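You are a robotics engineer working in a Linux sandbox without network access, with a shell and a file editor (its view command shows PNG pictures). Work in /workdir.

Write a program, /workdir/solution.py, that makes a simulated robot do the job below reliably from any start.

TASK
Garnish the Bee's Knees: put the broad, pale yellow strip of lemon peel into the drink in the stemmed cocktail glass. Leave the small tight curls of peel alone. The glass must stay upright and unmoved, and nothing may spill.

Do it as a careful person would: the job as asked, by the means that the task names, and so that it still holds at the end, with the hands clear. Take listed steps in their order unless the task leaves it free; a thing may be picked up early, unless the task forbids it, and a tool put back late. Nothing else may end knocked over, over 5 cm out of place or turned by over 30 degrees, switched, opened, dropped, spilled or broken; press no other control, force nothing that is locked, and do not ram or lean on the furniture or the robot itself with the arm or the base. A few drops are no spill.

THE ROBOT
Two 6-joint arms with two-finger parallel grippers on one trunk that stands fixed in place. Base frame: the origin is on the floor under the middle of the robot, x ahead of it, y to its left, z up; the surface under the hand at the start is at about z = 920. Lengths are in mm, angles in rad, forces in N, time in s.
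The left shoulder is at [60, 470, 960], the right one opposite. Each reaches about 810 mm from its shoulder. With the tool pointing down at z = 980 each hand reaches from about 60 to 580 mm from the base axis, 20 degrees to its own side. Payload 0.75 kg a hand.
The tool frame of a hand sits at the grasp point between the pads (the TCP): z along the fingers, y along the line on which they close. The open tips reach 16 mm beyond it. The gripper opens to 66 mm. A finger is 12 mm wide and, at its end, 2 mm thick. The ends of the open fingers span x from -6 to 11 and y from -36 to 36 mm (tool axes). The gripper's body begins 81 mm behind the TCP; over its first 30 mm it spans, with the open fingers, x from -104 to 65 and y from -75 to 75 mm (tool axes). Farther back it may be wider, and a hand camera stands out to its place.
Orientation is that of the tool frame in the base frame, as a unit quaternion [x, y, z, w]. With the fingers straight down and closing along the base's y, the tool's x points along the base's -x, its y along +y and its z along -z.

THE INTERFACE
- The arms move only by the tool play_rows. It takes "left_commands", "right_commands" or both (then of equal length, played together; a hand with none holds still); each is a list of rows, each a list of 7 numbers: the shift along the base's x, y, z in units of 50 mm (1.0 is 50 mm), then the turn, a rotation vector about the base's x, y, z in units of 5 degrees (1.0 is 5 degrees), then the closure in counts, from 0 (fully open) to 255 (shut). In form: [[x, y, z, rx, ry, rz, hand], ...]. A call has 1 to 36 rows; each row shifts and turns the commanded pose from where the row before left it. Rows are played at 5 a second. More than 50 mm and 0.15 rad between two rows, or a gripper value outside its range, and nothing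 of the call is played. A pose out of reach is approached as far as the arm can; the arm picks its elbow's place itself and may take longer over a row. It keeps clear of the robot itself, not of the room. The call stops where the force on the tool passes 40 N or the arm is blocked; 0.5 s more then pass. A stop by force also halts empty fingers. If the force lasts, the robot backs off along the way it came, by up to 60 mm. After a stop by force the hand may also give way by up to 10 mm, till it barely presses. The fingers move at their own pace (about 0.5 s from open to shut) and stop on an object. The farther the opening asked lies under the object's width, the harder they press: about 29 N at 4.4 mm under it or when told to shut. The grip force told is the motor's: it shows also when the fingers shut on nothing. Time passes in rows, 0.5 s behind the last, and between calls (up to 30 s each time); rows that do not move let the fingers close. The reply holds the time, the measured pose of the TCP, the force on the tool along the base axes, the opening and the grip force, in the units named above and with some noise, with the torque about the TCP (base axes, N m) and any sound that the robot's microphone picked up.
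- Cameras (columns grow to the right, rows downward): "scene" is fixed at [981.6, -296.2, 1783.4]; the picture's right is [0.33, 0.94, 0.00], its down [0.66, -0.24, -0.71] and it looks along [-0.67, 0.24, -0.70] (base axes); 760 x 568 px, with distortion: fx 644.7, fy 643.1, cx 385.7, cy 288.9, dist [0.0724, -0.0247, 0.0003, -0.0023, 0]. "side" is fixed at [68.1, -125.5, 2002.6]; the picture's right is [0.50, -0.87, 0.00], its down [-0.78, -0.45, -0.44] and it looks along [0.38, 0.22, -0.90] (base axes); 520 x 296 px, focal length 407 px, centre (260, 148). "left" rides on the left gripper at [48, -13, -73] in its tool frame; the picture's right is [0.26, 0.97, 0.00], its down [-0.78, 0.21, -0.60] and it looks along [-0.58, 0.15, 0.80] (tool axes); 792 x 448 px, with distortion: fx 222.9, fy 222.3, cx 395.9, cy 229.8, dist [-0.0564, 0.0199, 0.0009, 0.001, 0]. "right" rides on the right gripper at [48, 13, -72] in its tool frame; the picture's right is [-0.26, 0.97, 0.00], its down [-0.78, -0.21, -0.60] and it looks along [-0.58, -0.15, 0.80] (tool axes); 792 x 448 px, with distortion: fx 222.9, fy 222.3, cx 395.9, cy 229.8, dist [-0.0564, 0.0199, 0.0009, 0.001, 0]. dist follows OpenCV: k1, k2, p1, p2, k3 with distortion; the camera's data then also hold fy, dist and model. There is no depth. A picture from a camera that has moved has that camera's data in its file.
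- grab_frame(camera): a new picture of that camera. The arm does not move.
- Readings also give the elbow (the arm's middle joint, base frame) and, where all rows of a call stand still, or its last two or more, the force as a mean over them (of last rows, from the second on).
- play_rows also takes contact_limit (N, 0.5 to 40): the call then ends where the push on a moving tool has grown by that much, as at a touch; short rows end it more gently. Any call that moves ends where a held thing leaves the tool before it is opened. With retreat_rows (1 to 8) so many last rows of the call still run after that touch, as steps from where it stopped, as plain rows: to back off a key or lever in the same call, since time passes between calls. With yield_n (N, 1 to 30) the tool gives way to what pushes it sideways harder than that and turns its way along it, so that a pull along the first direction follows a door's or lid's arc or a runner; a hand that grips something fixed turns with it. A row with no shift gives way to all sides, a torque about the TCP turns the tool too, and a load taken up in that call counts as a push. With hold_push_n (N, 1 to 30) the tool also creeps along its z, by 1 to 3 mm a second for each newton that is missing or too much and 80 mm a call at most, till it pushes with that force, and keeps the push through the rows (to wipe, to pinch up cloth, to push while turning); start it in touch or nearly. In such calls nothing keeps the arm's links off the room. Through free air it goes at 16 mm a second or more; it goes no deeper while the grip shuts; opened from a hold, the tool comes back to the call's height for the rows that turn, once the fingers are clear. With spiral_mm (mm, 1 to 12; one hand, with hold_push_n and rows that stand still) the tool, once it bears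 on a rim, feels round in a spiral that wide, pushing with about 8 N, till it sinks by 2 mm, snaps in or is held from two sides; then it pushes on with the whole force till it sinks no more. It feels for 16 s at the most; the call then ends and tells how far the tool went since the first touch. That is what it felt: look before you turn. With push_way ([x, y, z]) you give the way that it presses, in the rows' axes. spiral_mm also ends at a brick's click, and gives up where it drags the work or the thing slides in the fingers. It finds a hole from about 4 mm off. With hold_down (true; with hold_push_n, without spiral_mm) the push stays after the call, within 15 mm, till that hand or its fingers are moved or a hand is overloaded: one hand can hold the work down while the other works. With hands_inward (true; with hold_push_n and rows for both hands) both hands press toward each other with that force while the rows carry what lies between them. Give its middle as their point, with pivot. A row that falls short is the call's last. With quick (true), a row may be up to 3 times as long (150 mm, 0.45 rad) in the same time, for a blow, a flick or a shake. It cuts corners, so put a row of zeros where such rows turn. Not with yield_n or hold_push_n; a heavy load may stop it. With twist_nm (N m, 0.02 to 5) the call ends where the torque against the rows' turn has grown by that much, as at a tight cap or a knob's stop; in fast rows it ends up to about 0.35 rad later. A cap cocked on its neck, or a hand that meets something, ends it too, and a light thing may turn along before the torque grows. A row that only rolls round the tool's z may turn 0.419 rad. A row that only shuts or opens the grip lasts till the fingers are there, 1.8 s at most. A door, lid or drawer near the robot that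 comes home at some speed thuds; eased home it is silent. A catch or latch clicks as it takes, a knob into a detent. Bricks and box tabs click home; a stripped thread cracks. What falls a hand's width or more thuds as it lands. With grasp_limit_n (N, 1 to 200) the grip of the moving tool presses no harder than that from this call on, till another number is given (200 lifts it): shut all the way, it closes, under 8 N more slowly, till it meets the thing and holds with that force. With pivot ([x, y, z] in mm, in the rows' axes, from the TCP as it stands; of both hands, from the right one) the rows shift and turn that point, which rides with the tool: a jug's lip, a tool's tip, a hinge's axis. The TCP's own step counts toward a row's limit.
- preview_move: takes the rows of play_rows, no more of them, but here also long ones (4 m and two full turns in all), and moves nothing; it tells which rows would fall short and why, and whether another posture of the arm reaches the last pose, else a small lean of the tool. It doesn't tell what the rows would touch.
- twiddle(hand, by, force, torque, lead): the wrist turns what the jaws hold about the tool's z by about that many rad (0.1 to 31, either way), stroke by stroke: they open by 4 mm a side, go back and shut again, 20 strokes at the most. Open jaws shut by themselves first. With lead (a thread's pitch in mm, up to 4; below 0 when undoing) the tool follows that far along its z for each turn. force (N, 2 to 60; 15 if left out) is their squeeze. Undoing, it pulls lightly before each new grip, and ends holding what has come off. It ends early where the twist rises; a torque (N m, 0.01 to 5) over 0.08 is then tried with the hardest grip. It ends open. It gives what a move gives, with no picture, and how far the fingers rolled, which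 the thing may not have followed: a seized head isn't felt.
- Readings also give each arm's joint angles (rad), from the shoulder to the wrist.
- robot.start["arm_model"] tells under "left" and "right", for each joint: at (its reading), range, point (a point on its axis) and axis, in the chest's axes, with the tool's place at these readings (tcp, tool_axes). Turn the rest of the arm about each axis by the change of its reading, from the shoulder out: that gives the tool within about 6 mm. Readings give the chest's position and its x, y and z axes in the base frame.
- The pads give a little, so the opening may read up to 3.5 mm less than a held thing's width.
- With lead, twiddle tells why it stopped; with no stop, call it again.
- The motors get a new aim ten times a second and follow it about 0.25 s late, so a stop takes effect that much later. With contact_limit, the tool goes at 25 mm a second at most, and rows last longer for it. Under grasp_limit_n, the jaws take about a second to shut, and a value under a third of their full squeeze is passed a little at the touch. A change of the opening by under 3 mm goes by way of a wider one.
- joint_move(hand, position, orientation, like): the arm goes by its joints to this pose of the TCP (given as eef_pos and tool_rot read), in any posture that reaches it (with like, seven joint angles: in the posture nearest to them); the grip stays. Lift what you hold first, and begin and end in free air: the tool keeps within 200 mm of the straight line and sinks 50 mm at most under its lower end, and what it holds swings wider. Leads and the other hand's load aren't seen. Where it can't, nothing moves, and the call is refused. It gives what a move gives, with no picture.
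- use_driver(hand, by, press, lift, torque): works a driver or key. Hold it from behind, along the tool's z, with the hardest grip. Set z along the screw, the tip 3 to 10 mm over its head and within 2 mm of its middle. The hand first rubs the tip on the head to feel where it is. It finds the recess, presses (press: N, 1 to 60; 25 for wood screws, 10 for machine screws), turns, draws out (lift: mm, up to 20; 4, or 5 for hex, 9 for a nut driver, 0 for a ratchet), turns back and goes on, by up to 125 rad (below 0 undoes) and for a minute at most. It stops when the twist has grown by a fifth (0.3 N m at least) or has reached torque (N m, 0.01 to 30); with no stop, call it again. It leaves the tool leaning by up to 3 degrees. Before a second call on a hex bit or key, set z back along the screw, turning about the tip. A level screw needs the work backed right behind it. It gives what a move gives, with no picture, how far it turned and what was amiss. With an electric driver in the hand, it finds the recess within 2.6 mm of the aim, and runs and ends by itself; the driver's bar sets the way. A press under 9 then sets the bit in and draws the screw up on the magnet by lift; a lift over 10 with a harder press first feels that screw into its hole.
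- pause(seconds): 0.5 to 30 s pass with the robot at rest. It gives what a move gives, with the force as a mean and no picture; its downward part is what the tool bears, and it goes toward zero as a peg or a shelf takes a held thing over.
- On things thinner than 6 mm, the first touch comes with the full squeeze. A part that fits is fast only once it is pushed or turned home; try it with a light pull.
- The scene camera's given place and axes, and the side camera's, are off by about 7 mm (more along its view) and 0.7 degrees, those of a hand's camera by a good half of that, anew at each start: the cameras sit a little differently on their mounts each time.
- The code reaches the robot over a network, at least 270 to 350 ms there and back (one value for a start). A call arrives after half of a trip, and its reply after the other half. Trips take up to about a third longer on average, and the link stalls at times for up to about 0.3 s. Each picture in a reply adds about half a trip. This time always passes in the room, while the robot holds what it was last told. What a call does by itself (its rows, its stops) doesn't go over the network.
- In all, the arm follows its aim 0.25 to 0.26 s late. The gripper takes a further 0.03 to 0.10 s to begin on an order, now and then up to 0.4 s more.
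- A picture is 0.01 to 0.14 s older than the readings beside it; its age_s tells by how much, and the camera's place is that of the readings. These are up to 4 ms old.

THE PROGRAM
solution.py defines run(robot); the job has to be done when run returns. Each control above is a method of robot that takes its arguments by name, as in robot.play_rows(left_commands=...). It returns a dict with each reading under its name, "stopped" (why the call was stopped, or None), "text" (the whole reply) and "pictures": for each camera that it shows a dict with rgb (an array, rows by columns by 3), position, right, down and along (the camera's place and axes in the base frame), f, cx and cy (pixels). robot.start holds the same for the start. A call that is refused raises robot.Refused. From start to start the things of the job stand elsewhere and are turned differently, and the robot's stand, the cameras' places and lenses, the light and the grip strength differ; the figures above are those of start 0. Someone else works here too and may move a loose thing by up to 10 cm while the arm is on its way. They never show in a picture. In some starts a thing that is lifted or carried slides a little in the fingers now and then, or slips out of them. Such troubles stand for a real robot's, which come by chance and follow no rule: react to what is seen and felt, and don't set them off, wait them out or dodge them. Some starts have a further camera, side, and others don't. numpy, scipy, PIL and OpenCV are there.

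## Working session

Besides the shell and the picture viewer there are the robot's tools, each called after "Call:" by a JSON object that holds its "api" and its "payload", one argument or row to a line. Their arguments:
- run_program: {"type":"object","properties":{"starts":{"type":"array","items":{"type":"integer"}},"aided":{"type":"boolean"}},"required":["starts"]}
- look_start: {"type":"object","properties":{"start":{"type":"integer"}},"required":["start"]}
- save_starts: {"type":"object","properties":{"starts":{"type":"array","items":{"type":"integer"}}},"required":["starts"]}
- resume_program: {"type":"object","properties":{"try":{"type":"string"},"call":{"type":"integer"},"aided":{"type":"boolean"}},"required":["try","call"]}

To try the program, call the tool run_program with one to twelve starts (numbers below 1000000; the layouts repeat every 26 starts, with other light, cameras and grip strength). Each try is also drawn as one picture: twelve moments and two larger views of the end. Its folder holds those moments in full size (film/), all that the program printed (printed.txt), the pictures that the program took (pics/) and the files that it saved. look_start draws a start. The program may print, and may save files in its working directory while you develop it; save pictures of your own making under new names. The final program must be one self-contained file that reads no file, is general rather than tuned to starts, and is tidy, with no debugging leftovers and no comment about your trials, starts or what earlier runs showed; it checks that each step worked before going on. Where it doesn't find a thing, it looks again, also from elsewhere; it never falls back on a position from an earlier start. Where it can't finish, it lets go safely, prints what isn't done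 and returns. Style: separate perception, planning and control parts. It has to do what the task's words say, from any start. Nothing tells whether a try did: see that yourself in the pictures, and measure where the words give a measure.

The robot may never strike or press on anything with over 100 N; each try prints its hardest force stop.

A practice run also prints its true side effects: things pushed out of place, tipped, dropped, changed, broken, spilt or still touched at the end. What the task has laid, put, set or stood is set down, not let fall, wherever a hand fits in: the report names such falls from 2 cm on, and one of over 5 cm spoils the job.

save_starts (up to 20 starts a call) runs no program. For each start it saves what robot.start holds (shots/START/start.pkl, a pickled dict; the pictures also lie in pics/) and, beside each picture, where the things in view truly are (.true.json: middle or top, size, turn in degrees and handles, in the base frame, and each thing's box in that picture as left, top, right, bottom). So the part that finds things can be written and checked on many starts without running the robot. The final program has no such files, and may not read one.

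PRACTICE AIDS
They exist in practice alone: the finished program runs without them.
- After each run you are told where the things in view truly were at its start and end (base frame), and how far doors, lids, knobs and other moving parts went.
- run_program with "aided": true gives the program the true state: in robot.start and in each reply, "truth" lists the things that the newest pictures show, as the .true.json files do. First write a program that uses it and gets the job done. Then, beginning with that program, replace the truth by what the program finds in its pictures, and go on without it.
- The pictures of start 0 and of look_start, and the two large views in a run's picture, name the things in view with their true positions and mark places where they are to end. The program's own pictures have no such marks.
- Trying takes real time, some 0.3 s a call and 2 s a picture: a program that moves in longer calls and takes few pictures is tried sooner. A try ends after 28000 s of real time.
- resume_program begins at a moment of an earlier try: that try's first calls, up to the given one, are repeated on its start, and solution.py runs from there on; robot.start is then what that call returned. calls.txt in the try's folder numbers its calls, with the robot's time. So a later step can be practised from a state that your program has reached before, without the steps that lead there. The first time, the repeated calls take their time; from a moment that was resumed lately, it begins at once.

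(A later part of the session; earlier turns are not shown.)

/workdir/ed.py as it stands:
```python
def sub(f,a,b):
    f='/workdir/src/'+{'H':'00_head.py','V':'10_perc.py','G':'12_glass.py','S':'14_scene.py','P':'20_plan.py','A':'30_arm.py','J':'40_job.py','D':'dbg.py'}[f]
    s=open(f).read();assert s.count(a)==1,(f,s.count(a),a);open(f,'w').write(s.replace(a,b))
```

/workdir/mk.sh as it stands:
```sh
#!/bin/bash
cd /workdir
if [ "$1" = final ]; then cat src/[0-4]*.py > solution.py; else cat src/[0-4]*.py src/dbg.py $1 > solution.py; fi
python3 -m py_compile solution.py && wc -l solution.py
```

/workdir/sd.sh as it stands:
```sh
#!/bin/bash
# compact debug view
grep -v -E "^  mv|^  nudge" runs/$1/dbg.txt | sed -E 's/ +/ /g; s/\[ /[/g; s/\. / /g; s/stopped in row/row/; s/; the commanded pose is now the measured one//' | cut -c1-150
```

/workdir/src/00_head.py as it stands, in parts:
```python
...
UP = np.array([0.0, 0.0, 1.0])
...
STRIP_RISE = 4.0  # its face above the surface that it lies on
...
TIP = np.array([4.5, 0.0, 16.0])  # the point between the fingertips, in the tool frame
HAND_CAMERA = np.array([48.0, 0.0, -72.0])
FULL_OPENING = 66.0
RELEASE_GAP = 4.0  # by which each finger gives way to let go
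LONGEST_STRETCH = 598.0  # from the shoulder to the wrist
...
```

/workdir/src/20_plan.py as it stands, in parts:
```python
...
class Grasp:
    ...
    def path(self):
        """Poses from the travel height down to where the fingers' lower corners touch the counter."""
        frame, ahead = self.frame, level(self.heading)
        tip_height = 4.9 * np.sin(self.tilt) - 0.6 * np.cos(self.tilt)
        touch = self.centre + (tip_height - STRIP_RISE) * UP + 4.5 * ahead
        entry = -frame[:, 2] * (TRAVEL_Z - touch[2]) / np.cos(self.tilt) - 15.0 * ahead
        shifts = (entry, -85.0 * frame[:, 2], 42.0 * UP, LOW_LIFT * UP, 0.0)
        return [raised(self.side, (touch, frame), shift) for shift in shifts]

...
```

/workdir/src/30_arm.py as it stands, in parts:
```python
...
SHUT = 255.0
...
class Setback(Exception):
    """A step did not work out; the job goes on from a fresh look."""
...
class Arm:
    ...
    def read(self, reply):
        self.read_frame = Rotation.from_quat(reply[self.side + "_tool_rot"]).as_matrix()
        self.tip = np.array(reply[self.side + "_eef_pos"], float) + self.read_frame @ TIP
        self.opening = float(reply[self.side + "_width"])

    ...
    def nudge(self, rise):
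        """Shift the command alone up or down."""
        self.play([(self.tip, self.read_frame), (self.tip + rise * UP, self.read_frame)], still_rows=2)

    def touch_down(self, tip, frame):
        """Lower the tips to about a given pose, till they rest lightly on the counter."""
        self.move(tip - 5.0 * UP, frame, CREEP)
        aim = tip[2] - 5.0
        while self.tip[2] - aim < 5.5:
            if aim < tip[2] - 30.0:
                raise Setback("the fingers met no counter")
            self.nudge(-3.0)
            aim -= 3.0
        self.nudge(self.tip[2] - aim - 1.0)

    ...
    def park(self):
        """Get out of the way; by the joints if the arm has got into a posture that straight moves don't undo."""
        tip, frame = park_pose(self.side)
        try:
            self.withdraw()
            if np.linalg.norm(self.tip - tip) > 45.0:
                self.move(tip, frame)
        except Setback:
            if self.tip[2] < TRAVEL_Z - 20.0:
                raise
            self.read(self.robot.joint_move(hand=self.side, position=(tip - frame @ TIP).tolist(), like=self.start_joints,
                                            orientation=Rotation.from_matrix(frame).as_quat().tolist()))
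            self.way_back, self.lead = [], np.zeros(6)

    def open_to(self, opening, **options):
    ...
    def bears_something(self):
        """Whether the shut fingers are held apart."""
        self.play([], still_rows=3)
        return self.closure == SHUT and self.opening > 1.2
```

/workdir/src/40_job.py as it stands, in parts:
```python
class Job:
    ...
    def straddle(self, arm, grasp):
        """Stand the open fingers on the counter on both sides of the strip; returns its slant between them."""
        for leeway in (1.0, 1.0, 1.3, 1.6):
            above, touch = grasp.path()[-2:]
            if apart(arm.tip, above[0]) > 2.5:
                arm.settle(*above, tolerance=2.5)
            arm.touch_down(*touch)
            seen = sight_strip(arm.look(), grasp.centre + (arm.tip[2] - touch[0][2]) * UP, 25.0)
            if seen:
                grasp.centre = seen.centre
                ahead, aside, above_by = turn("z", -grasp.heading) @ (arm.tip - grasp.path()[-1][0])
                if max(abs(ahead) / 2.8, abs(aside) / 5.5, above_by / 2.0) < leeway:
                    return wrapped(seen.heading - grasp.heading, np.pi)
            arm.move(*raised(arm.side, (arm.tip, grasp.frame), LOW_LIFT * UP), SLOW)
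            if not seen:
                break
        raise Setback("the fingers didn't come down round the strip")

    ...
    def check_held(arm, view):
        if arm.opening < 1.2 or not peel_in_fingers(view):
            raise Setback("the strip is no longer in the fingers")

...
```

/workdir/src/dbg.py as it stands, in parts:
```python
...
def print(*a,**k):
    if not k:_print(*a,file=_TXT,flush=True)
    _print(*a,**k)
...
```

```bash
cd /workdir && cat sl.py; python3 - <<'E'
import pickle
L=pickle.load(open('runs/030_start31/log.pkl','rb'))
for e in L:
    if e['tag'] in('straddle','pick'): print(e['n'],e['tag'],e['truth']['twist']['centre'],{k:v for k,v in e['truth']['twist'].items() if k not in('name','centre','box')})
E
```

```text
import sys,pickle,cv2,numpy as np
# sl.py cols scale x0 x1 y0 y1 run:tag,tag ...
cols,sc=int(sys.argv[1]),float(sys.argv[2]);x0,x1,y0,y1=map(int,sys.argv[3:7]);ims=[]
for a in sys.argv[7:]:
    r,tags=a.split(':')
    for e in pickle.load(open(f'runs/{r}/log.pkl','rb')):
        if (e['tag'] in tags.split(',') or str(e['n']) in tags.split(',') or tags=='*') and e['cam'] in('left','right'):
            im=cv2.resize(e['pic']['rgb'][y0:y1,x0:x1,::-1],None,fx=sc,fy=sc,interpolation=cv2.INTER_CUBIC if sc>1 else cv2.INTER_AREA)
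            cv2.putText(im,f"{r} {e['n']} {e['tag']}",(4,14),0,.45,(0,255,0),1);ims.append(im)
while len(ims)%cols: ims.append(ims[0]*0)
cv2.imwrite('v/a.png',np.vstack([np.hstack(ims[i:i+cols]) for i in range(0,len(ims),cols)]))
35 straddle [356.0, 64.0, 924.0] {'size': [30.0, 22.0, 27.0], 'yaw': 136.0, 'tilt': 38, 'foot_top_z': [904.0, 944.0]}
40 pick [356.0, 63.0, 938.0] {'size': [30.0, 22.0, 27.0], 'yaw': 137.0, 'tilt': 37, 'foot_top_z': [918.0, 959.0]}
80 straddle [475.0, 46.0, 924.0] {'size': [30.0, 22.0, 27.0], 'yaw': 143.0, 'tilt': 38, 'foot_top_z': [904.0, 944.0]}
89 straddle [485.0, 42.0, 924.0] {'size': [30.0, 22.0, 27.0], 'yaw': -157.0, 'tilt': 38, 'foot_top_z': [904.0, 944.0]}
97 straddle [485.0, 42.0, 924.0] {'size': [30.0, 22.0, 27.0], 'yaw': -157.0, 'tilt': 38, 'foot_top_z': [904.0, 944.0]}
104 straddle [488.0, 42.0, 924.0] {'size': [30.0, 22.0, 27.0], 'yaw': -177.0, 'tilt': 38, 'foot_top_z': [904.0, 944.0]}
148 straddle [520.0, 45.0, 924.0] {'size': [30.0, 22.0, 27.0], 'yaw': -166.0, 'tilt': 38, 'foot_top_z': [904.0, 944.0]}
153 pick [518.0, 41.0, 940.0] {'size': [30.0, 22.0, 27.0], 'yaw': -160.0, 'tilt': 37, 'foot_top_z': [921.0, 960.0]}
198 straddle [435.0, 9.0, 924.0] {'size': [30.0, 22.0, 27.0], 'yaw': -176.0, 'tilt': 38, 'foot_top_z': [904.0, 944.0]}
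240 straddle [470.0, 42.0, 924.0] {'size': [30.0, 22.0, 27.0], 'yaw': -103.0, 'tilt': 38, 'foot_top_z': [904.0, 944.0]}
248 straddle [481.0, 45.0, 924.0] {'size': [30.0, 22.0, 27.0], 'yaw': 176.0, 'tilt': 38, 'foot_top_z': [904.0, 944.0]}
256 straddle [481.0, 45.0, 924.0] {'size': [30.0, 22.0, 27.0], 'yaw': 176.0, 'tilt': 38, 'foot_top_z': [904.0, 944.0]}
265 straddle [485.0, 46.0, 924.0] {'size': [30.0, 22.0, 27.0], 'yaw': -150.0, 'tilt': 38, 'foot_top_z': [904.0, 944.0]}
271 straddle [485.0, 46.0, 924.0] {'size': [30.0, 22.0, 27.0], 'yaw': -150.0, 'tilt': 38, 'foot_top_z': [904.0, 944.0]}
276 pick [483.0, 49.0, 943.0] {'size': [30.0, 22.0, 27.0], 'yaw': -151.0, 'tilt': 38, 'foot_top_z': [923.0, 963.0]}
316 straddle [447.0, 79.0, 924.0] {'size': [30.0, 22.0, 27.0], 'yaw': 170.0, 'tilt': 38, 'foot_top_z': [904.0, 944.0]}
321 pick [447.0, 79.0, 936.0] {'size': [30.0, 22.0, 27.0], 'yaw': 179.0, 'tilt': 38, 'foot_top_z': [916.0, 956.0]}
361 straddle [429.0, 91.0, 924.0] {'size': [30.0, 22.0, 27.0], 'yaw': 100.0, 'tilt': 38, 'foot_top_z': [904.0, 944.0]}
370 straddle [430.0, 95.0, 924.0] {'size': [30.0, 22.0, 27.0], 'yaw': 64.0, 'tilt': 38, 'foot_top_z': [904.0, 944.0]}
378 straddle [431.0, 95.0, 924.0] {'size': [30.0, 22.0, 27.0], 'yaw': 64.0, 'tilt': 38, 'foot_top_z': [904.0, 944.0]}
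384 straddle [431.0, 95.0, 924.0] {'size': [30.0, 22.0, 27.0], 'yaw': 64.0, 'tilt': 38, 'foot_top_z': [904.0, 944.0]}
392 straddle [430.0, 95.0, 924.0] {'size': [30.0, 22.0, 27.0], 'yaw': 64.0, 'tilt': 38, 'foot_top_z': [904.0, 944.0]}
397 straddle [430.0, 95.0, 924.0] {'size': [30.0, 22.0, 27.0], 'yaw': 64.0, 'tilt': 38, 'foot_top_z': [904.0, 944.0]}
403 straddle [430.0, 95.0, 924.0] {'size': [30.0, 22.0, 27.0], 'yaw': 64.0, 'tilt': 38, 'foot_top_z': [904.0, 944.0]}
408 pick [430.0, 98.0, 944.0] {'size': [30.0, 22.0, 27.0], 'yaw': 55.0, 'tilt': 38, 'foot_top_z': [924.0, 964.0]}
446 straddle [396.0, 92.0, 924.0] {'size': [30.0, 22.0, 27.0], 'yaw': -37.0, 'tilt': 38, 'foot_top_z': [904.0, 944.0]}
451 pick [395.0, 94.0, 936.0] {'size': [30.0, 22.0, 27.0], 'yaw': -36.0, 'tilt': 40, 'foot_top_z': [916.0, 956.0]}
491 straddle [370.0, 240.0, 924.0] {'size': [30.0, 22.0, 27.0], 'yaw': -34.0, 'tilt': 38, 'foot_top_z': [904.0, 944.0]}
496 pick [369.0, 241.0, 937.0] {'size': [30.0, 22.0, 27.0], 'yaw': -35.0, 'tilt': 40, 'foot_top_z': [916.0, 957.0]}
```

```bash
cd /workdir && cp -r src old/src_v2 && python3 - <<'E'
from ed import *
sub('A','''        aim = tip[2] - 5.0
        while self.tip[2] - aim < 5.5:
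            if aim < tip[2] - 30.0:
                raise Setback("the fingers met no counter")
            self.nudge(-3.0)
            aim -= 3.0
''','''        aim, before = tip[2] - 5.0, np.inf
        while self.tip[2] - aim < 5.5 or before - self.tip[2] > 1.2:
            if aim < tip[2] - 30.0:
                raise Setback("the fingers met no counter")
            aim, before = aim - 3.0, self.tip[2]
            self.nudge(-3.0)
''')
sub('P','''        touch = self.centre + (tip_height - STRIP_RISE) * UP + 4.5 * ahead
''','''        overlap = 4.5 + 4.0 * max(self.tilt - 0.45, 0.0)  # puts the pads' lowest parts beside the widest point
        touch = self.centre + (tip_height - STRIP_RISE) * UP + overlap * ahead
''')
sub('J','''        for leeway in (1.0, 1.0, 1.3, 1.6):''','''        for leeway in (1.0, 1.0, 1.4, 2.0):''')
sub('J','''abs(ahead) / 2.8''','''abs(ahead) / 2.2''')
sub('A','''            self.read(self.robot.joint_move(hand=self.side, position=(tip - frame @ TIP).tolist(), like=self.start_joints,
                                            orientation=Rotation.from_matrix(frame).as_quat().tolist()))
''','''            self.read(self.robot.joint_move(hand=self.side, position=(tip - frame @ TIP).tolist(),
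                                            orientation=Rotation.from_matrix(frame).as_quat().tolist(),
                                            like=self.start_joints))
''')
sub('A','''        return self.closure == SHUT and self.opening > 1.2''','''        return self.closure == SHUT and self.opening > EMPTY_OPENING''')
sub('J','''arm.opening < 1.2 or''','''arm.opening < EMPTY_OPENING or''')
sub('H','''FULL_OPENING = 66.0
''','''FULL_OPENING, EMPTY_OPENING = 66.0, 1.2
''')
E
./mk.sh
```

```text
1478 solution.py
```

Call:
{"api": "run_program", "payload": {
  "starts": [52,53,56,57,58,59,61,63],
  "aided": true
}}

```text
start 52: the program ran to its end; ended at 154 s after 72 calls; force stops 0; side effects: none; picture: runs/031_start52/film.png
truly, at the start (base frame, mm): broad lemon twist middle [439.0, 142.0, 924.0], turned -101.0 degrees; cocktail glass middle [528.0, 13.0, 979.0], turned -171.0 degrees; lemon wedge middle [373.0, -498.0, 940.0]; lemon half middle [455.0, -455.0, 951.0], turned -90.0 degrees; cutting board middle [430.0, -500.0, 926.0], turned -90.0 degrees; lemon half middle [465.0, -540.0, 951.0], turned -50.0 degrees; cocktail strainer middle [425.0, 630.0, 925.0], turned 110.0 degrees; lemon twist middle [316.0, -264.0, 932.0], turned -79.0 degrees; lemon twist middle [348.0, -267.0, 932.0], turned -90.0 degrees; lemon twist middle [332.0, -252.0, 932.0], turned -89.0 degrees; garnish dish middle [347.0, -260.0, 929.0], turned -90.0 degrees; jigger middle [565.0, 485.0, 978.0], turned -90.0 degrees; lemon middle [557.0, -294.0, 953.0]; lemon middle [534.0, -245.0, 951.0]; lemon dish middle [542.0, -270.0, 939.0], turned -90.0 degrees; coaster middle [360.0, -780.0, 923.0], turned -85.0 degrees
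truly, at the end (base frame, mm): cocktail glass middle [528.0, 13.0, 979.0], turned -171.0 degrees; lemon wedge middle [373.0, -498.0, 940.0]; lemon half middle [455.0, -455.0, 951.0], turned -90.0 degrees; cutting board middle [430.0, -500.0, 926.0], turned -90.0 degrees; lemon half middle [465.0, -540.0, 951.0], turned -50.0 degrees; cocktail strainer middle [425.0, 630.0, 925.0], turned 110.0 degrees; lemon twist middle [316.0, -264.0, 932.0], turned -79.0 degrees; lemon twist middle [348.0, -267.0, 932.0], turned -90.0 degrees; lemon twist middle [332.0, -252.0, 932.0], turned -89.0 degrees; garnish dish middle [347.0, -260.0, 929.0], turned -90.0 degrees; jigger middle [565.0, 485.0, 978.0], turned -90.0 degrees; lemon middle [557.0, -294.0, 953.0]; lemon middle [534.0, -245.0, 951.0]; lemon dish middle [542.0, -270.0, 939.0], turned -90.0 degrees; coaster middle [360.0, -780.0, 923.0], turned -85.0 degrees; shaker lid middle [705.0, 465.0, 1097.0], turned -90.0 degrees
truly, parts that move: honey syrup bottle stopper turns from 0 (shut) to 180 (open) degrees: -63.8 at the start, -63.8 to -63.8 on the way, -63.8 at the end; lemon juice bottle stopper turns from 0 (shut) to 180 (open) degrees: -157.3 at the start, -157.3 to -157.3 on the way, -157.3 at the end; lemon juice bottle lever turns from 0 (shut) to 135 (open) degrees: 24.3 at the start, 24.3 to 24.3 on the way, 24.3 at the end; honey syrup bottle lever turns from 0 (shut) to 135 (open) degrees: 25 at the start, 25 to 25 on the way, 25 at the end; honey syrup bottle bail turns from 0 (shut) to 170 (open) degrees: 160.2 at the start, 160.2 to 160.2 on the way, 160.2 at the end; lemon juice bottle bail turns from 0 (shut) to 170 (open) degrees: 168.1 at the start, 168.1 to 168.1 on the way, 168.1 at the end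; empty swing-top bottle stopper turns from 0 (shut) to 180 (open) degrees: -0 at the start, -0 to -0 on the way, -0 at the end
Looking again, as the left arm stopped (stopped in row 12 (left hand): the held thing left the tool; the commanded pose is now the measured one).
Done: the strip of peel is in the drink.

start 53: the program ran to its end; ended at 212 s after 112 calls; force stops 0; side effects: none; picture: runs/031_start53/film.png
truly, at the start (base frame, mm): broad lemon twist middle [471.0, 139.0, 924.0], turned -79.0 degrees; cocktail glass middle [518.0, -14.0, 979.0], turned -170.0 degrees; lemon wedge middle [423.0, -498.0, 940.0]; cutting board middle [480.0, -500.0, 926.0], turned -90.0 degrees; lemon half middle [505.0, -455.0, 951.0], turned -90.0 degrees; lemon half middle [515.0, -540.0, 951.0], turned -50.0 degrees; cocktail strainer middle [475.0, 630.0, 925.0], turned 110.0 degrees; jigger middle [615.0, 485.0, 978.0], turned -90.0 degrees; lemon twist middle [394.0, -152.0, 932.0], turned -79.0 degrees; coaster middle [410.0, -780.0, 923.0], turned -85.0 degrees; lemon twist middle [426.0, -155.0, 932.0], turned -90.0 degrees; lemon twist middle [410.0, -140.0, 932.0], turned -89.0 degrees; garnish dish middle [425.0, -148.0, 929.0], turned -90.0 degrees; small funnel middle [615.0, -710.0, 964.0], turned -90.0 degrees
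truly, at the end (base frame, mm): broad lemon twist middle [518.0, -13.0, 997.0], turned 135.0 degrees; cocktail glass middle [518.0, -14.0, 979.0], turned -170.0 degrees; lemon wedge middle [423.0, -498.0, 940.0]; cutting board middle [480.0, -500.0, 926.0], turned -90.0 degrees; lemon half middle [505.0, -455.0, 951.0], turned -90.0 degrees; lemon half middle [515.0, -540.0, 951.0], turned -50.0 degrees; cocktail strainer middle [475.0, 630.0, 925.0], turned 110.0 degrees; jigger middle [615.0, 485.0, 978.0], turned -90.0 degrees; lemon twist middle [394.0, -152.0, 932.0], turned -79.0 degrees; coaster middle [410.0, -780.0, 923.0], turned -85.0 degrees; lemon twist middle [426.0, -155.0, 932.0], turned -90.0 degrees; lemon twist middle [410.0, -140.0, 932.0], turned -89.0 degrees; garnish dish middle [425.0, -148.0, 929.0], turned -90.0 degrees; small funnel middle [615.0, -710.0, 964.0], turned -90.0 degrees
truly, parts that move: honey syrup bottle lever turns from 0 (shut) to 135 (open) degrees: 25 at the start, 25 to 25 on the way, 25 at the end; honey syrup bottle stopper turns from 0 (shut) to 180 (open) degrees: -63.8 at the start, -63.8 to -63.8 on the way, -63.8 at the end; honey syrup bottle bail turns from 0 (shut) to 170 (open) degrees: 160.2 at the start, 160.2 to 160.2 on the way, 160.2 at the end; lemon juice bottle lever turns from 0 (shut) to 135 (open) degrees: 24.3 at the start, 24.3 to 24.3 on the way, 24.3 at the end; lemon juice bottle bail turns from 0 (shut) to 170 (open) degrees: 168.1 at the start, 168.1 to 168.1 on the way, 168.1 at the end; lemon juice bottle stopper turns from 0 (shut) to 180 (open) degrees: -157.3 at the start, -157.3 to -157.3 on the way, -157.3 at the end
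Looking again, as the left arm stopped (stopped in row 14 (left hand): the held thing left the tool; the commanded pose is now the measured one).
Done: the strip of peel is in the drink.

start 56: the program ran to its end; ended at 114 s after 54 calls; force stops 0; side effects: none; picture: runs/031_start56/film.png
truly, at the start (base frame, mm): broad lemon twist middle [588.0, -2.0, 924.0], turned -158.0 degrees; cocktail glass middle [624.0, -233.0, 979.0], turned -107.0 degrees; cocktail strainer middle [426.0, 380.0, 925.0], turned 110.0 degrees; bar spoon middle [410.0, 680.0, 924.0], turned -93.0 degrees; ice tongs middle [548.0, 605.0, 929.0], turned -86.0 degrees; ice cube middle [629.0, 401.0, 962.0], turned -159.0 degrees; ice cube middle [641.0, 431.0, 962.0], turned 139.0 degrees; jigger middle [565.0, 235.0, 978.0], turned -90.0 degrees; ice cube middle [660.0, 416.0, 976.0], turned 50.0 degrees; gin bottle cap middle [670.0, -105.0, 1218.0], turned -120.0 degrees; ice cube middle [645.0, 368.0, 962.0], turned 93.0 degrees; ice cube middle [667.0, 384.0, 984.0], turned 5.0 degrees; ice cube middle [666.0, 447.0, 961.0], turned -101.0 degrees; ice cube middle [659.0, 398.0, 956.0], turned 163.0 degrees; ice cube middle [694.0, 429.0, 986.0], turned 88.0 degrees; ice cube middle [699.0, 457.0, 986.0], turned 167.0 degrees
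truly, at the end (base frame, mm): broad lemon twist middle [620.0, -235.0, 997.0], turned -158.0 degrees; cocktail glass middle [624.0, -233.0, 979.0], turned -107.0 degrees; cocktail strainer middle [426.0, 380.0, 925.0], turned 110.0 degrees; bar spoon middle [410.0, 680.0, 924.0], turned -93.0 degrees; lemon twist middle [535.0, -514.0, 932.0], turned -79.0 degrees; lemon twist middle [551.0, -502.0, 932.0], turned -89.0 degrees; lemon twist middle [567.0, -517.0, 932.0], turned -90.0 degrees; garnish dish middle [566.0, -510.0, 929.0], turned -90.0 degrees; lemon half middle [455.0, -705.0, 951.0], turned -90.0 degrees; lemon wedge middle [373.0, -748.0, 940.0]; ice tongs middle [548.0, 605.0, 929.0], turned -86.0 degrees; cutting board middle [430.0, -750.0, 926.0], turned -90.0 degrees; ice cube middle [629.0, 401.0, 962.0], turned -159.0 degrees; ice cube middle [641.0, 431.0, 962.0], turned 139.0 degrees; jigger middle [565.0, 235.0, 978.0], turned -90.0 degrees; ice cube middle [660.0, 416.0, 976.0], turned 50.0 degrees
truly, parts that move: honey syrup bottle lever turns from 0 (shut) to 135 (open) degrees: 25 at the start, 25 to 25 on the way, 25 at the end; honey syrup bottle bail turns from 0 (shut) to 170 (open) degrees: 160.2 at the start, 160.2 to 160.2 on the way, 160.2 at the end; honey syrup bottle stopper turns from 0 (shut) to 180 (open) degrees: -63.8 at the start, -63.8 to -63.8 on the way, -63.8 at the end; lemon juice bottle stopper turns from 0 (shut) to 180 (open) degrees: -157.3 at the start, -157.3 to -157.3 on the way, -157.3 at the end; lemon juice bottle bail turns from 0 (shut) to 170 (open) degrees: 168.1 at the start, 168.1 to 168.1 on the way, 168.1 at the end; lemon juice bottle lever turns from 0 (shut) to 135 (open) degrees: 24.3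 at the start, 24.3 to 24.3 on the way, 24.3 at the end
Done: the strip of peel is in the drink.

start 57: the program ran to its end; ended at 102 s after 53 calls; force stops 0; side effects: none; picture: runs/031_start57/film.png
truly, at the start (base frame, mm): broad lemon twist middle [356.0, 64.0, 924.0], turned 136.0 degrees; cocktail glass middle [490.0, 160.0, 979.0], turned -63.0 degrees; lemon wedge middle [373.0, -448.0, 940.0]; cutting board middle [430.0, -450.0, 926.0], turned -90.0 degrees; lemon half middle [465.0, -490.0, 951.0], turned -50.0 degrees; lemon half middle [455.0, -405.0, 951.0], turned -90.0 degrees; cocktail strainer middle [425.0, 680.0, 925.0], turned 110.0 degrees; jigger middle [565.0, 535.0, 978.0], turned -90.0 degrees; lemon twist middle [312.0, -217.0, 932.0], turned -90.0 degrees; lemon twist middle [280.0, -214.0, 932.0], turned -79.0 degrees; garnish dish middle [311.0, -210.0, 929.0], turned -90.0 degrees; lemon twist middle [296.0, -202.0, 932.0], turned -89.0 degrees; coaster middle [360.0, -730.0, 923.0], turned -85.0 degrees; lemon middle [521.0, -244.0, 953.0]; small funnel middle [565.0, -660.0, 964.0], turned -90.0 degrees; lemon dish middle [506.0, -220.0, 939.0], turned -90.0 degrees
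truly, at the end (base frame, mm): cocktail glass middle [490.0, 160.0, 979.0], turned -63.0 degrees; lemon wedge middle [373.0, -448.0, 940.0]; cutting board middle [430.0, -450.0, 926.0], turned -90.0 degrees; lemon half middle [465.0, -490.0, 951.0], turned -50.0 degrees; lemon half middle [455.0, -405.0, 951.0], turned -90.0 degrees; cocktail strainer middle [425.0, 680.0, 925.0], turned 110.0 degrees; jigger middle [565.0, 535.0, 978.0], turned -90.0 degrees; lemon twist middle [312.0, -217.0, 932.0], turned -90.0 degrees; lemon twist middle [280.0, -214.0, 932.0], turned -79.0 degrees; garnish dish middle [311.0, -210.0, 929.0], turned -90.0 degrees; lemon twist middle [296.0, -202.0, 932.0], turned -89.0 degrees; coaster middle [360.0, -730.0, 923.0], turned -85.0 degrees; lemon middle [521.0, -244.0, 953.0]; small funnel middle [565.0, -660.0, 964.0], turned -90.0 degrees; lemon dish middle [506.0, -220.0, 939.0], turned -90.0 degrees; lemon middle [498.0, -195.0, 951.0]
truly, parts that move: honey syrup bottle lever turns from 0 (shut) to 135 (open) degrees: 25 at the start, 25 to 25 on the way, 25 at the end; honey syrup bottle bail turns from 0 (shut) to 170 (open) degrees: 160.2 at the start, 160.2 to 160.2 on the way, 160.2 at the end; honey syrup bottle stopper turns from 0 (shut) to 180 (open) degrees: -63.8 at the start, -63.8 to -63.8 on the way, -63.8 at the end; lemon juice bottle lever turns from 0 (shut) to 135 (open) degrees: 24.3 at the start, 24.3 to 24.3 on the way, 24.3 at the end; lemon juice bottle bail turns from 0 (shut) to 170 (open) degrees: 168.1 at the start, 168.1 to 168.1 on the way, 168.1 at the end; lemon juice bottle stopper turns from 0 (shut) to 180 (open) degrees: -157.3 at the start, -157.3 to -157.3 on the way, -157.3 at the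 end
Done: the strip of peel is in the drink.

start 58: the program ran to its end; ended at 106 s after 55 calls; force stops 0; side effects: none; picture: runs/031_start58/film.png
truly, at the start (base frame, mm): broad lemon twist middle [415.0, 218.0, 924.0], turned 81.0 degrees; cocktail glass middle [467.0, 132.0, 979.0], turned 175.0 degrees; lemon wedge middle [423.0, -448.0, 940.0]; cutting board middle [480.0, -450.0, 926.0], turned -90.0 degrees; lemon half middle [505.0, -405.0, 951.0], turned -90.0 degrees; lemon half middle [515.0, -490.0, 951.0], turned -50.0 degrees; lemon twist middle [327.0, -214.0, 932.0], turned -79.0 degrees; lemon twist middle [359.0, -217.0, 932.0], turned -90.0 degrees; lemon twist middle [343.0, -202.0, 932.0], turned -89.0 degrees; garnish dish middle [358.0, -210.0, 929.0], turned -90.0 degrees; coaster middle [410.0, -730.0, 923.0], turned -85.0 degrees; lemon middle [568.0, -244.0, 953.0]; lemon dish middle [553.0, -220.0, 939.0], turned -90.0 degrees; lemon middle [545.0, -195.0, 951.0]; small funnel middle [615.0, -660.0, 964.0], turned -90.0 degrees; gin bottle cap middle [720.0, 195.0, 1218.0], turned -120.0 degrees
truly, at the end (base frame, mm): broad lemon twist middle [465.0, 135.0, 997.0], turned 138.0 degrees; cocktail glass middle [467.0, 132.0, 979.0], turned 175.0 degrees; lemon wedge middle [423.0, -448.0, 940.0]; cutting board middle [480.0, -450.0, 926.0], turned -90.0 degrees; lemon half middle [505.0, -405.0, 951.0], turned -90.0 degrees; lemon half middle [515.0, -490.0, 951.0], turned -50.0 degrees; lemon twist middle [327.0, -214.0, 932.0], turned -79.0 degrees; lemon twist middle [359.0, -217.0, 932.0], turned -90.0 degrees; cocktail strainer middle [475.0, 680.0, 925.0], turned 110.0 degrees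; lemon twist middle [343.0, -202.0, 932.0], turned -89.0 degrees; garnish dish middle [358.0, -210.0, 929.0], turned -90.0 degrees; coaster middle [410.0, -730.0, 923.0], turned -85.0 degrees; lemon middle [568.0, -244.0, 953.0]; lemon dish middle [553.0, -220.0, 939.0], turned -90.0 degrees; lemon middle [545.0, -195.0, 951.0]; small funnel middle [615.0, -660.0, 964.0], turned -90.0 degrees
truly, parts that move: honey syrup bottle lever turns from 0 (shut) to 135 (open) degrees: 25 at the start, 25 to 25 on the way, 25 at the end; honey syrup bottle bail turns from 0 (shut) to 170 (open) degrees: 160.2 at the start, 160.2 to 160.2 on the way, 160.2 at the end; honey syrup bottle stopper turns from 0 (shut) to 180 (open) degrees: -63.8 at the start, -63.8 to -63.8 on the way, -63.8 at the end; lemon juice bottle lever turns from 0 (shut) to 135 (open) degrees: 24.3 at the start, 24.3 to 24.3 on the way, 24.3 at the end; lemon juice bottle bail turns from 0 (shut) to 170 (open) degrees: 168.1 at the start, 168.1 to 168.1 on the way, 168.1 at the end; lemon juice bottle stopper turns from 0 (shut) to 180 (open) degrees: -157.3 at the start, -157.3 to -157.3 on the way, -157.3 at the end
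Done: the strip of peel is in the drink.

start 59: the program ran to its end; ended at 110 s after 55 calls; force stops 0; side effects: none; picture: runs/031_start59/film.png
truly, at the start (base frame, mm): broad lemon twist middle [415.0, 199.0, 924.0], turned 31.0 degrees; cocktail glass middle [498.0, 91.0, 979.0], turned 134.0 degrees; lemon wedge middle [423.0, -448.0, 940.0]; cutting board middle [480.0, -450.0, 926.0], turned -90.0 degrees; lemon half middle [515.0, -490.0, 951.0], turned -50.0 degrees; lemon half middle [505.0, -405.0, 951.0], turned -90.0 degrees; coaster middle [410.0, -730.0, 923.0], turned -85.0 degrees; small funnel middle [615.0, -660.0, 964.0], turned -90.0 degrees; gin bottle cap middle [720.0, 195.0, 1218.0], turned -120.0 degrees; lemon twist middle [394.0, -108.0, 932.0], turned -79.0 degrees; lemon twist middle [426.0, -111.0, 932.0], turned -90.0 degrees
truly, at the end (base frame, mm): broad lemon twist middle [497.0, 93.0, 997.0], turned -38.0 degrees; cocktail glass middle [498.0, 91.0, 979.0], turned 134.0 degrees; lemon wedge middle [423.0, -448.0, 940.0]; cutting board middle [480.0, -450.0, 926.0], turned -90.0 degrees; lemon half middle [515.0, -490.0, 951.0], turned -50.0 degrees; lemon half middle [505.0, -405.0, 951.0], turned -90.0 degrees; coaster middle [410.0, -730.0, 923.0], turned -85.0 degrees; small funnel middle [615.0, -660.0, 964.0], turned -90.0 degrees; lemon twist middle [394.0, -108.0, 932.0], turned -79.0 degrees; lemon twist middle [426.0, -111.0, 932.0], turned -90.0 degrees
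truly, parts that move: honey syrup bottle lever turns from 0 (shut) to 135 (open) degrees: 25 at the start, 25 to 25 on the way, 25 at the end; honey syrup bottle bail turns from 0 (shut) to 170 (open) degrees: 160.2 at the start, 160.2 to 160.2 on the way, 160.2 at the end; honey syrup bottle stopper turns from 0 (shut) to 180 (open) degrees: -63.8 at the start, -63.8 to -63.8 on the way, -63.8 at the end
Done: the strip of peel is in the drink.

start 61: the program ran to its end; ended at 219 s after 104 calls; force stops 0; side effects: none; picture: runs/031_start61/film.png
truly, at the start (base frame, mm): broad lemon twist middle [563.0, 223.0, 924.0], turned 79.0 degrees; cocktail glass middle [571.0, 3.0, 979.0], turned 17.0 degrees; lemon wedge middle [373.0, -398.0, 940.0]; lemon half middle [465.0, -440.0, 951.0], turned -50.0 degrees; cutting board middle [430.0, -400.0, 926.0], turned -90.0 degrees; lemon half middle [455.0, -355.0, 951.0], turned -90.0 degrees; coaster middle [360.0, -680.0, 923.0], turned -85.0 degrees; small funnel middle [565.0, -610.0, 964.0], turned -90.0 degrees; gin bottle cap middle [670.0, 245.0, 1218.0], turned -120.0 degrees; empty swing-top bottle stopper middle [705.0, -495.0, 1113.0], turned to -0.0 degrees (shut 0.0, open 180.0); empty swing-top bottle bail middle [705.0, -495.0, 1093.0], turned to -0.0 degrees (shut 0.0, open 170.0); empty swing-top bottle lever middle [712.0, -495.0, 1068.0], turned to -0.0 degrees (shut 0.0, open 135.0); lemon twist middle [506.0, -164.0, 932.0], turned -79.0 degrees; gin bottle middle [670.0, 245.0, 1072.0], turned -120.0 degrees; empty swing-top bottle middle [705.0, -495.0, 1014.0], turned 90.0 degrees; lemon twist middle [538.0, -167.0, 932.0], turned -90.0 degrees
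truly, at the end (base frame, mm): cocktail glass middle [571.0, 3.0, 979.0], turned 17.0 degrees; lemon wedge middle [373.0, -398.0, 940.0]; lemon half middle [465.0, -440.0, 951.0], turned -50.0 degrees; cutting board middle [430.0, -400.0, 926.0], turned -90.0 degrees; lemon half middle [455.0, -355.0, 951.0], turned -90.0 degrees; coaster middle [360.0, -680.0, 923.0], turned -85.0 degrees; jigger middle [565.0, 585.0, 978.0], turned -90.0 degrees; cocktail strainer middle [425.0, 730.0, 925.0], turned 110.0 degrees; small funnel middle [565.0, -610.0, 964.0], turned -90.0 degrees; honey syrup bottle stopper middle [677.0, 375.0, 1034.0], turned to -63.8 degrees (shut 0.0, open 180.0); empty swing-top bottle stopper middle [705.0, -495.0, 1113.0], turned to -0.0 degrees (shut 0.0, open 180.0); empty swing-top bottle bail middle [705.0, -495.0, 1093.0], turned to -0.0 degrees (shut 0.0, open 170.0); honey syrup bottle lever middle [691.0, 353.0, 1072.0], turned to 25.0 degrees (shut 0.0, open 135.0); shaker lid middle [705.0, 565.0, 1097.0], turned -90.0 degrees; empty swing-top bottle lever middle [712.0, -495.0, 1068.0], turned to -0.0 degrees (shut 0.0, open 135.0); lemon twist middle [506.0, -164.0, 932.0], turned -79.0 degrees
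truly, parts that move: empty swing-top bottle stopper turns from 0 (shut) to 180 (open) degrees: -0 at the start, -0 to -0 on the way, -0 at the end; empty swing-top bottle bail turns from 0 (shut) to 170 (open) degrees: -0 at the start, -0 to -0 on the way, -0 at the end; empty swing-top bottle lever turns from 0 (shut) to 135 (open) degrees: -0 at the start, -0 to -0 on the way, -0 at the end; honey syrup bottle stopper turns from 0 (shut) to 180 (open) degrees: -63.8 at the start, -63.8 to -63.8 on the way, -63.8 at the end; honey syrup bottle bail turns from 0 (shut) to 170 (open) degrees: 160.2 at the start, 160.2 to 160.2 on the way, 160.2 at the end; honey syrup bottle lever turns from 0 (shut) to 135 (open) degrees: 25 at the start, 25 to 25 on the way, 25 at the end; lemon juice bottle stopper turns from 0 (shut) to 180 (open) degrees: -157.3 at the start, -157.3 to -157.3 on the way, -157.3 at the end; lemon juice bottle bail turns from 0 (shut) to 170 (open) degrees: 168.1 at the start, 168.1 to 168.1 on the way, 168.1 at the end
Done: the strip of peel is in the drink.

start 63: the program ran to its end; ended at 103 s after 53 calls; force stops 0; side effects: none; picture: runs/031_start63/film.png
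truly, at the start (base frame, mm): broad lemon twist middle [378.0, 124.0, 924.0], turned -84.0 degrees; cocktail glass middle [477.0, 68.0, 979.0], turned -41.0 degrees; lemon wedge middle [373.0, -448.0, 940.0]; cutting board middle [430.0, -450.0, 926.0], turned -90.0 degrees; lemon half middle [465.0, -490.0, 951.0], turned -50.0 degrees; lemon half middle [455.0, -405.0, 951.0], turned -90.0 degrees; cocktail strainer middle [425.0, 680.0, 925.0], turned 110.0 degrees; jigger middle [565.0, 535.0, 978.0], turned -90.0 degrees; lemon twist middle [303.0, -217.0, 932.0], turned -90.0 degrees; lemon twist middle [271.0, -214.0, 932.0], turned -79.0 degrees; garnish dish middle [302.0, -210.0, 929.0], turned -90.0 degrees; lemon twist middle [287.0, -202.0, 932.0], turned -89.0 degrees; coaster middle [360.0, -730.0, 923.0], turned -85.0 degrees; lemon middle [512.0, -244.0, 953.0]; small funnel middle [565.0, -660.0, 964.0], turned -90.0 degrees; lemon dish middle [497.0, -220.0, 939.0], turned -90.0 degrees
truly, at the end (base frame, mm): broad lemon twist middle [477.0, 69.0, 997.0], turned -43.0 degrees; cocktail glass middle [477.0, 68.0, 979.0], turned -41.0 degrees; lemon wedge middle [373.0, -448.0, 940.0]; cutting board middle [430.0, -450.0, 926.0], turned -90.0 degrees; lemon half middle [465.0, -490.0, 951.0], turned -50.0 degrees; lemon half middle [455.0, -405.0, 951.0], turned -90.0 degrees; cocktail strainer middle [425.0, 680.0, 925.0], turned 110.0 degrees; jigger middle [565.0, 535.0, 978.0], turned -90.0 degrees; lemon twist middle [303.0, -217.0, 932.0], turned -90.0 degrees; lemon twist middle [271.0, -214.0, 932.0], turned -79.0 degrees; garnish dish middle [302.0, -210.0, 929.0], turned -90.0 degrees; lemon twist middle [287.0, -202.0, 932.0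], turned -89.0 degrees; coaster middle [360.0, -730.0, 923.0], turned -85.0 degrees; lemon middle [512.0, -244.0, 953.0]; small funnel middle [565.0, -660.0, 964.0], turned -90.0 degrees; lemon dish middle [497.0, -220.0, 939.0], turned -90.0 degrees
truly, parts that move: honey syrup bottle lever turns from 0 (shut) to 135 (open) degrees: 25 at the start, 25 to 25 on the way, 25 at the end; honey syrup bottle bail turns from 0 (shut) to 170 (open) degrees: 160.2 at the start, 160.2 to 160.2 on the way, 160.2 at the end; honey syrup bottle stopper turns from 0 (shut) to 180 (open) degrees: -63.8 at the start, -63.8 to -63.8 on the way, -63.8 at the end
Done: the strip of peel is in the drink.
```

```bash
cd /workdir && for r in runs/031_*; do echo == $r; ./sd.sh $(basename $r) | grep -E "PLAN|DOWN|shut|TRUE|drink|Look|held" | cut -c1-120; python3 - <<E
import pickle
L=pickle.load(open('$r/log.pkl','rb'));print('END',L[-1]['truth']['twist']['centre'],L[-1]['truth']['glass']['centre'])
E
done
```

```text
== runs/031_start52
PLAN [448 141 924.] 18.3 [536 11 1038.] 0.80 C3.6 l h-102 t30 s0 c0.5 gl74 n3 
PLAN [445 152 931.] 18.3 [540 25 1026.] 0.80 C3.3 l h-100 t30 s0 c0.5 gl79 n3 
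 DOWN [0.2 -0.8 -0.6] tip [-4.1 -0.2 1.5] roll 0.0 h 259 0.09
 shut 35 20.9
 held 39 [395.9 195.5] 21.2
 TRUE 41 twist [525.0, 20.0, 998.0]
 !! 41 ['row 12 (left hand): the held thing left the tool']
Looking again, as the left arm stopped (row 12 (left hand): the held thing left the tool).
PLAN None None [532 10 1038.] 0.97 None
 drink 2113.0
Done: the strip of peel is in the drink.
END [525.0, 20.0, 998.0] [528.0, 13.0, 979.0]
== runs/031_start53
PLAN [475 131 924.] 15.7 [523 -23 1038.] 0.55 C3.8 l h-77 t20 s0 c0.4 gl46 n3 
PLAN [470 140 930.] 15.7 [518 -14 1043.] 0.55 C3.6 l h-79 t20 s0 c0.3 gl49 n3 
 DOWN [0.5 0.5 -0.4] tip [-5.3 0.2 2.4] roll 0.3 h -78 0.08
 shut 35 21.0
 held 39 [398.1 192.2] 21.4
 TRUE 40 twist [479.0, 46.0, 921.0]
 !! 40 ['heard: thud', 'row 14 (left hand): the held thing left the tool']
Looking again, as the left arm stopped (row 14 (left hand): the held thing left the tool).
PLAN [484 38 924.] 10.9 [523 -23 1038.] 0.55 C4.9 l h-46 t45 s0 c1.2 gl26 n5 
 drink 0.0
PLAN [475 47 933.] 10.9 [518 -14 1044.] 0.55 C5.5 l h-47 t40 s0 c1.4 gl24 n5 
 DOWN [1.1 0 -2 ] tip [-5.9 0.9 -0.7] roll 0.2 h 132 0.14
 DOWN [-0.1 -0.5 -2.1] tip [-6.8 0.5 -0.8] roll 0.1 h 132 0.09
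 DOWN [-0.4 0.6 -1.8] tip [-8.4 -0.5 -0.5] roll 0.1 h 133 0.16
 TRUE 92 twist [482.0, 49.0, 921.0]
 shut 92 21.0
 held 96 [404.5 180.2] 21.4
 held 102 [391.9 164.6] 21.4
 TRUE 106 twist [518.0, -13.0, 997.0]
 drink 1777.0
Done: the strip of peel is in the drink.
END [518.0, -13.0, 997.0] [518.0, -14.0, 979.0]
== runs/031_start56
PLAN [588 -0 924.] 16.6 [628 -233 1038.] 0.63 C9.1 r h24 t45 s0 c4.7 gl96 n3 
PLAN [590 1 923.] 16.6 [622 -231 1034.] 0.63 C10.5 r h22 t45 s0 c5.4 gl94 n3 
 DOWN [0.6 0.3 -0.6] tip [-5.9 0.6 0.4] roll -0.1 h 201 0.08
 TRUE 36 twist [586.0, 2.0, 924.0]
 shut 36 21.3
 held 40 [383.2 182.1] 21.7
 held 44 [382.7 181.3] 21.7
 TRUE 48 twist [620.0, -235.0, 997.0]
 drink 3583.0
Done: the strip of peel is in the drink.
END [620.0, -235.0, 997.0] [624.0, -233.0, 979.0]
== runs/031_start57
PLAN [358 73 924.] 15.1 [494 169 1038.] 0.68 C2.2 l h-43 t20 s0 c0.0 gl49 n3 
PLAN [354 67 921.] 15.1 [488 164 1035.] 0.68 C2.2 l h-44 t20 s0 c0.0 gl46 n3 
 DOWN [0.7 0.2 -0.9] tip [-4.1 -0.6 2 ] roll 0.2 h 135 0.24
 shut 35 21.2
 held 39 [394.3 187 ] 21.5
 held 43 [394.4 186.6] 21.5
 TRUE 47 twist [485.0, 162.0, 997.0]
 drink 2624.0
Done: the strip of peel is in the drink.
END [485.0, 162.0, 997.0] [490.0, 160.0, 979.0]
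== runs/031_start58
PLAN [416 211 924.] 17.4 [468 129 1038.] 0.90 C6.3 l h-108 t30 s10 c4.2 gl23 n3 
PLAN [416 214 919.] 17.4 [466 132 1037.] 0.90 C7.8 l h-109 t35 s10 c5.0 gl26 n3 
 DOWN [-0.6 0.2 0.9] tip [-4.3 -1.4 2.6] roll -0.1 h 81 0.05
 TRUE 36 twist [416.0, 215.0, 924.0]
 shut 36 20.7
 held 40 [395.6 179.4] 21.5
 held 44 [395.4 179.2] 21.5
 TRUE 49 twist [465.0, 135.0, 997.0]
 drink 3584.0
Done: the strip of peel is in the drink.
END [465.0, 135.0, 997.0] [467.0, 132.0, 979.0]
== runs/031_start59
PLAN [417 194 924.] 17.4 [498 85 1038.] 0.76 C3.2 l h30 t35 s0 c0.7 gl31 n3 
PLAN [413 199 923.] 17.4 [495 95 1036.] 0.76 C3.4 l h31 t35 s0 c0.8 gl30 n3 
 DOWN [0.4 0.2 -0.5] tip [-4.8 -0.1 1.2] roll 0.2 h 30 0.07
 shut 36 21.1
 held 40 [401.5 181.7] 21.3
 held 44 [402.1 181.1] 21.3
 TRUE 49 twist [497.0, 93.0, 997.0]
 drink 1752.0
Done: the strip of peel is in the drink.
END [497.0, 93.0, 997.0] [498.0, 91.0, 979.0]
== runs/031_start61
PLAN [569 223 924.] 17.8 [576 3 1038.] 0.84 C7.6 l h-10 t20 s-90 c0.8 gl102 n2 -> [510 210.] l h15 t20 s90 c1.0 gl91
PLAN [561 227 920.] 17.8 [583 15 1028.] 0.84 C7.2 l h-11 t20 s-90 c0.8 gl99 n2 -> [510 210.] l h15 t20 s90 c1.0 gl85
 DOWN [0.1 0.7 -0.1] tip [-4.9 0.2 2.8] roll -0.1 h 78 0.07
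 TRUE 36 twist [562.0, 220.0, 924.0]
 shut 36 36.8
 held 40 [399.9 192 ] 37.5
 TRUE 42 twist [511.0, 201.0, 924.0]
PLAN [516 201 924.] 17.6 [576 3 1038.] 0.83 C4.5 l h-77 t20 s0 c0.3 gl90 n3 
PLAN [512 203 929.] 17.6 [583 14 1029.] 0.83 C4.3 l h-77 t20 s0 c0.3 gl87 n3 
 DOWN [0.2 0.2 -0.2] tip [-4.9 -0.2 2.7] roll -0.2 h 102 0.05
 shut 86 20.8
 held 90 [400.8 189.9] 21.2
 held 94 [401.2 189.5] 21.5
 TRUE 98 twist [574.0, 2.0, 997.0]
 drink 3017.0
Done: the strip of peel is in the drink.
END [574.0, 2.0, 997.0] [571.0, 3.0, 979.0]
== runs/031_start63
PLAN [380 119 924.] 15.7 [478 64 1038.] 0.71 C2.5 l h-83 t30 s0 c0.2 gl35 n3 
PLAN [378 127 924.] 15.7 [475 69 1037.] 0.71 C2.5 l h-84 t30 s0 c0.2 gl36 n3 
 DOWN [0.3 0.1 -0.9] tip [-4.7 0.1 1.1] roll 0.1 h -84 0.07
 shut 35 21.1
 held 39 [404.2 182.4] 21.4
 held 43 [404.8 181.9] 21.4
 TRUE 47 twist [477.0, 69.0, 997.0]
 drink 2211.0
Done: the strip of peel is in the drink.
END [477.0, 69.0, 997.0] [477.0, 68.0, 979.0]
```

```bash
cd /workdir && ./mk.sh final && awk 'length>120{print FILENAME": "FNR": "length}' solution.py; python3 -m pyflakes solution.py 2>&1 | head; python3 -m pycodestyle --max-line-length=120 solution.py 2>&1 | head; python3 - <<'E'
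import ast,re,collections
s=open('solution.py').read();t=ast.parse(s)
names=set()
for n in ast.walk(t):
    if isinstance(n,(ast.FunctionDef,ast.ClassDef)): names.add(n.name)
for n in t.body:
    if isinstance(n,ast.Assign):
        for x in ast.walk(n):
            if isinstance(x,ast.Name) and isinstance(x.ctx,ast.Store): names.add(x.id)
for n in ast.walk(t):
    if isinstance(n,ast.Attribute) and isinstance(n.ctx,ast.Store): names.add(n.attr)
for k in sorted(names):
    c=len(re.findall(r'\b'+re.escape(k)+r'\b',s))
    if c<2: print('unused',k)
print([ (i,l) for i,l in enumerate(s.split('\n')) if re.search(r'truth|trial[^s]|start \d|debug|open\(',l)])
print([i for i,m in enumerate(zip(*[s.split('\n')[k:] for k in range(3)])) if m==('','','')])
E
tail -c 100 solution.py | od -c | tail -3; grep -n "#" solution.py | grep -v "====" | cut -c1-170
```

```text
1398 solution.py
python3.13: No module named pyflakes
python3.13: No module named pycodestyle
[]
[]
0000120               J   o   b   (   r   o   b   o   t   )   .   r   u
0000140   n   (   )  \n
0000144
17:# Models: the things of the job, the arm and the cameras
23:# The edge of the strip's face from its widest point: it is barrel-shaped, and one end curls up a little.
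30:STRIP_SPREAD = np.array([10.0, 5.2])  # standard deviations of its area, along and across
31:STRIP_RISE = 4.0  # its face above the surface that it lies on
44:TIP = np.array([4.5, 0.0, 16.0])  # the point between the fingertips, in the tool frame
47:RELEASE_GAP = 4.0  # by which each finger gives way to let go
48:LONGEST_STRETCH = 598.0  # from the shoulder to the wrist
196:# Perception
248:# ---- The cameras' true poses ---------------------------------------------------------
250:# Straight edges of a finger as its camera sees them: from, to (tool frame, y from the pad), samples.
303:# ---- The strip of peel ---------------------------------------------------------------
310:    outline: np.ndarray  # pixels
312:    heading: float  # of its long axis
315:    depth_of_colour: float  # 0 is white, 1 is pure yellow
316:    hue: float  # green over red
317:    backdrop: float  # share of its surroundings that is yellow, or brighter than itself
380:    miss: float  # mean distance of the outline from the model's
443:# ---- The glass -----------------------------------------------------------------------
455:    slope: np.ndarray  # of its plane along x and y; only an error of the camera's pose makes one
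570:# ---- The whole counter ---------------------------------------------------------------
573:LEAST_MERIT, SURE_MERIT = 1.5, 6.0  # of a find of the strip
682:    strip_finds: list  # of each view, the fixed ones first
687:# Planning
691:EASY_STRETCH = 568.0  # beyond it, the joints' friction reads as ever more force
692:FAR_RANGES, CLOSE_RANGES = (220.0, 160.0), (130.0, 145.0, 130.0, 150.0, 130.0)  # of looks at the rim
697:# The hand as balls (x, y, z, radius in the tool frame); a finger's y counts from its pad.
789:    centre: np.ndarray  # of the strip
792:    slant: float = 0.0  # from the heading to the strip's long axis
816:        overlap = 4.5 + 4.0 * max(self.tilt - 0.45, 0.0)  # puts the pads' lowest parts beside the widest point
893:    server: str  # the arm that is to put it into the glass
978:# Control
982:FAST, SLOW, CREEP = 22.0, 10.0, 4.0  # mm in a row
1008:        self.skew = np.zeros(3)  # rotation vector from the hand as read to the hand as it is
1151:        self.rim_fits = []  # of each look at the glass since the last survey
1152:        self.held = None  # the grasp by which the strip is held
1226:    # ---- Looking ----
1312:    # ---- Handling the strip ----
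```

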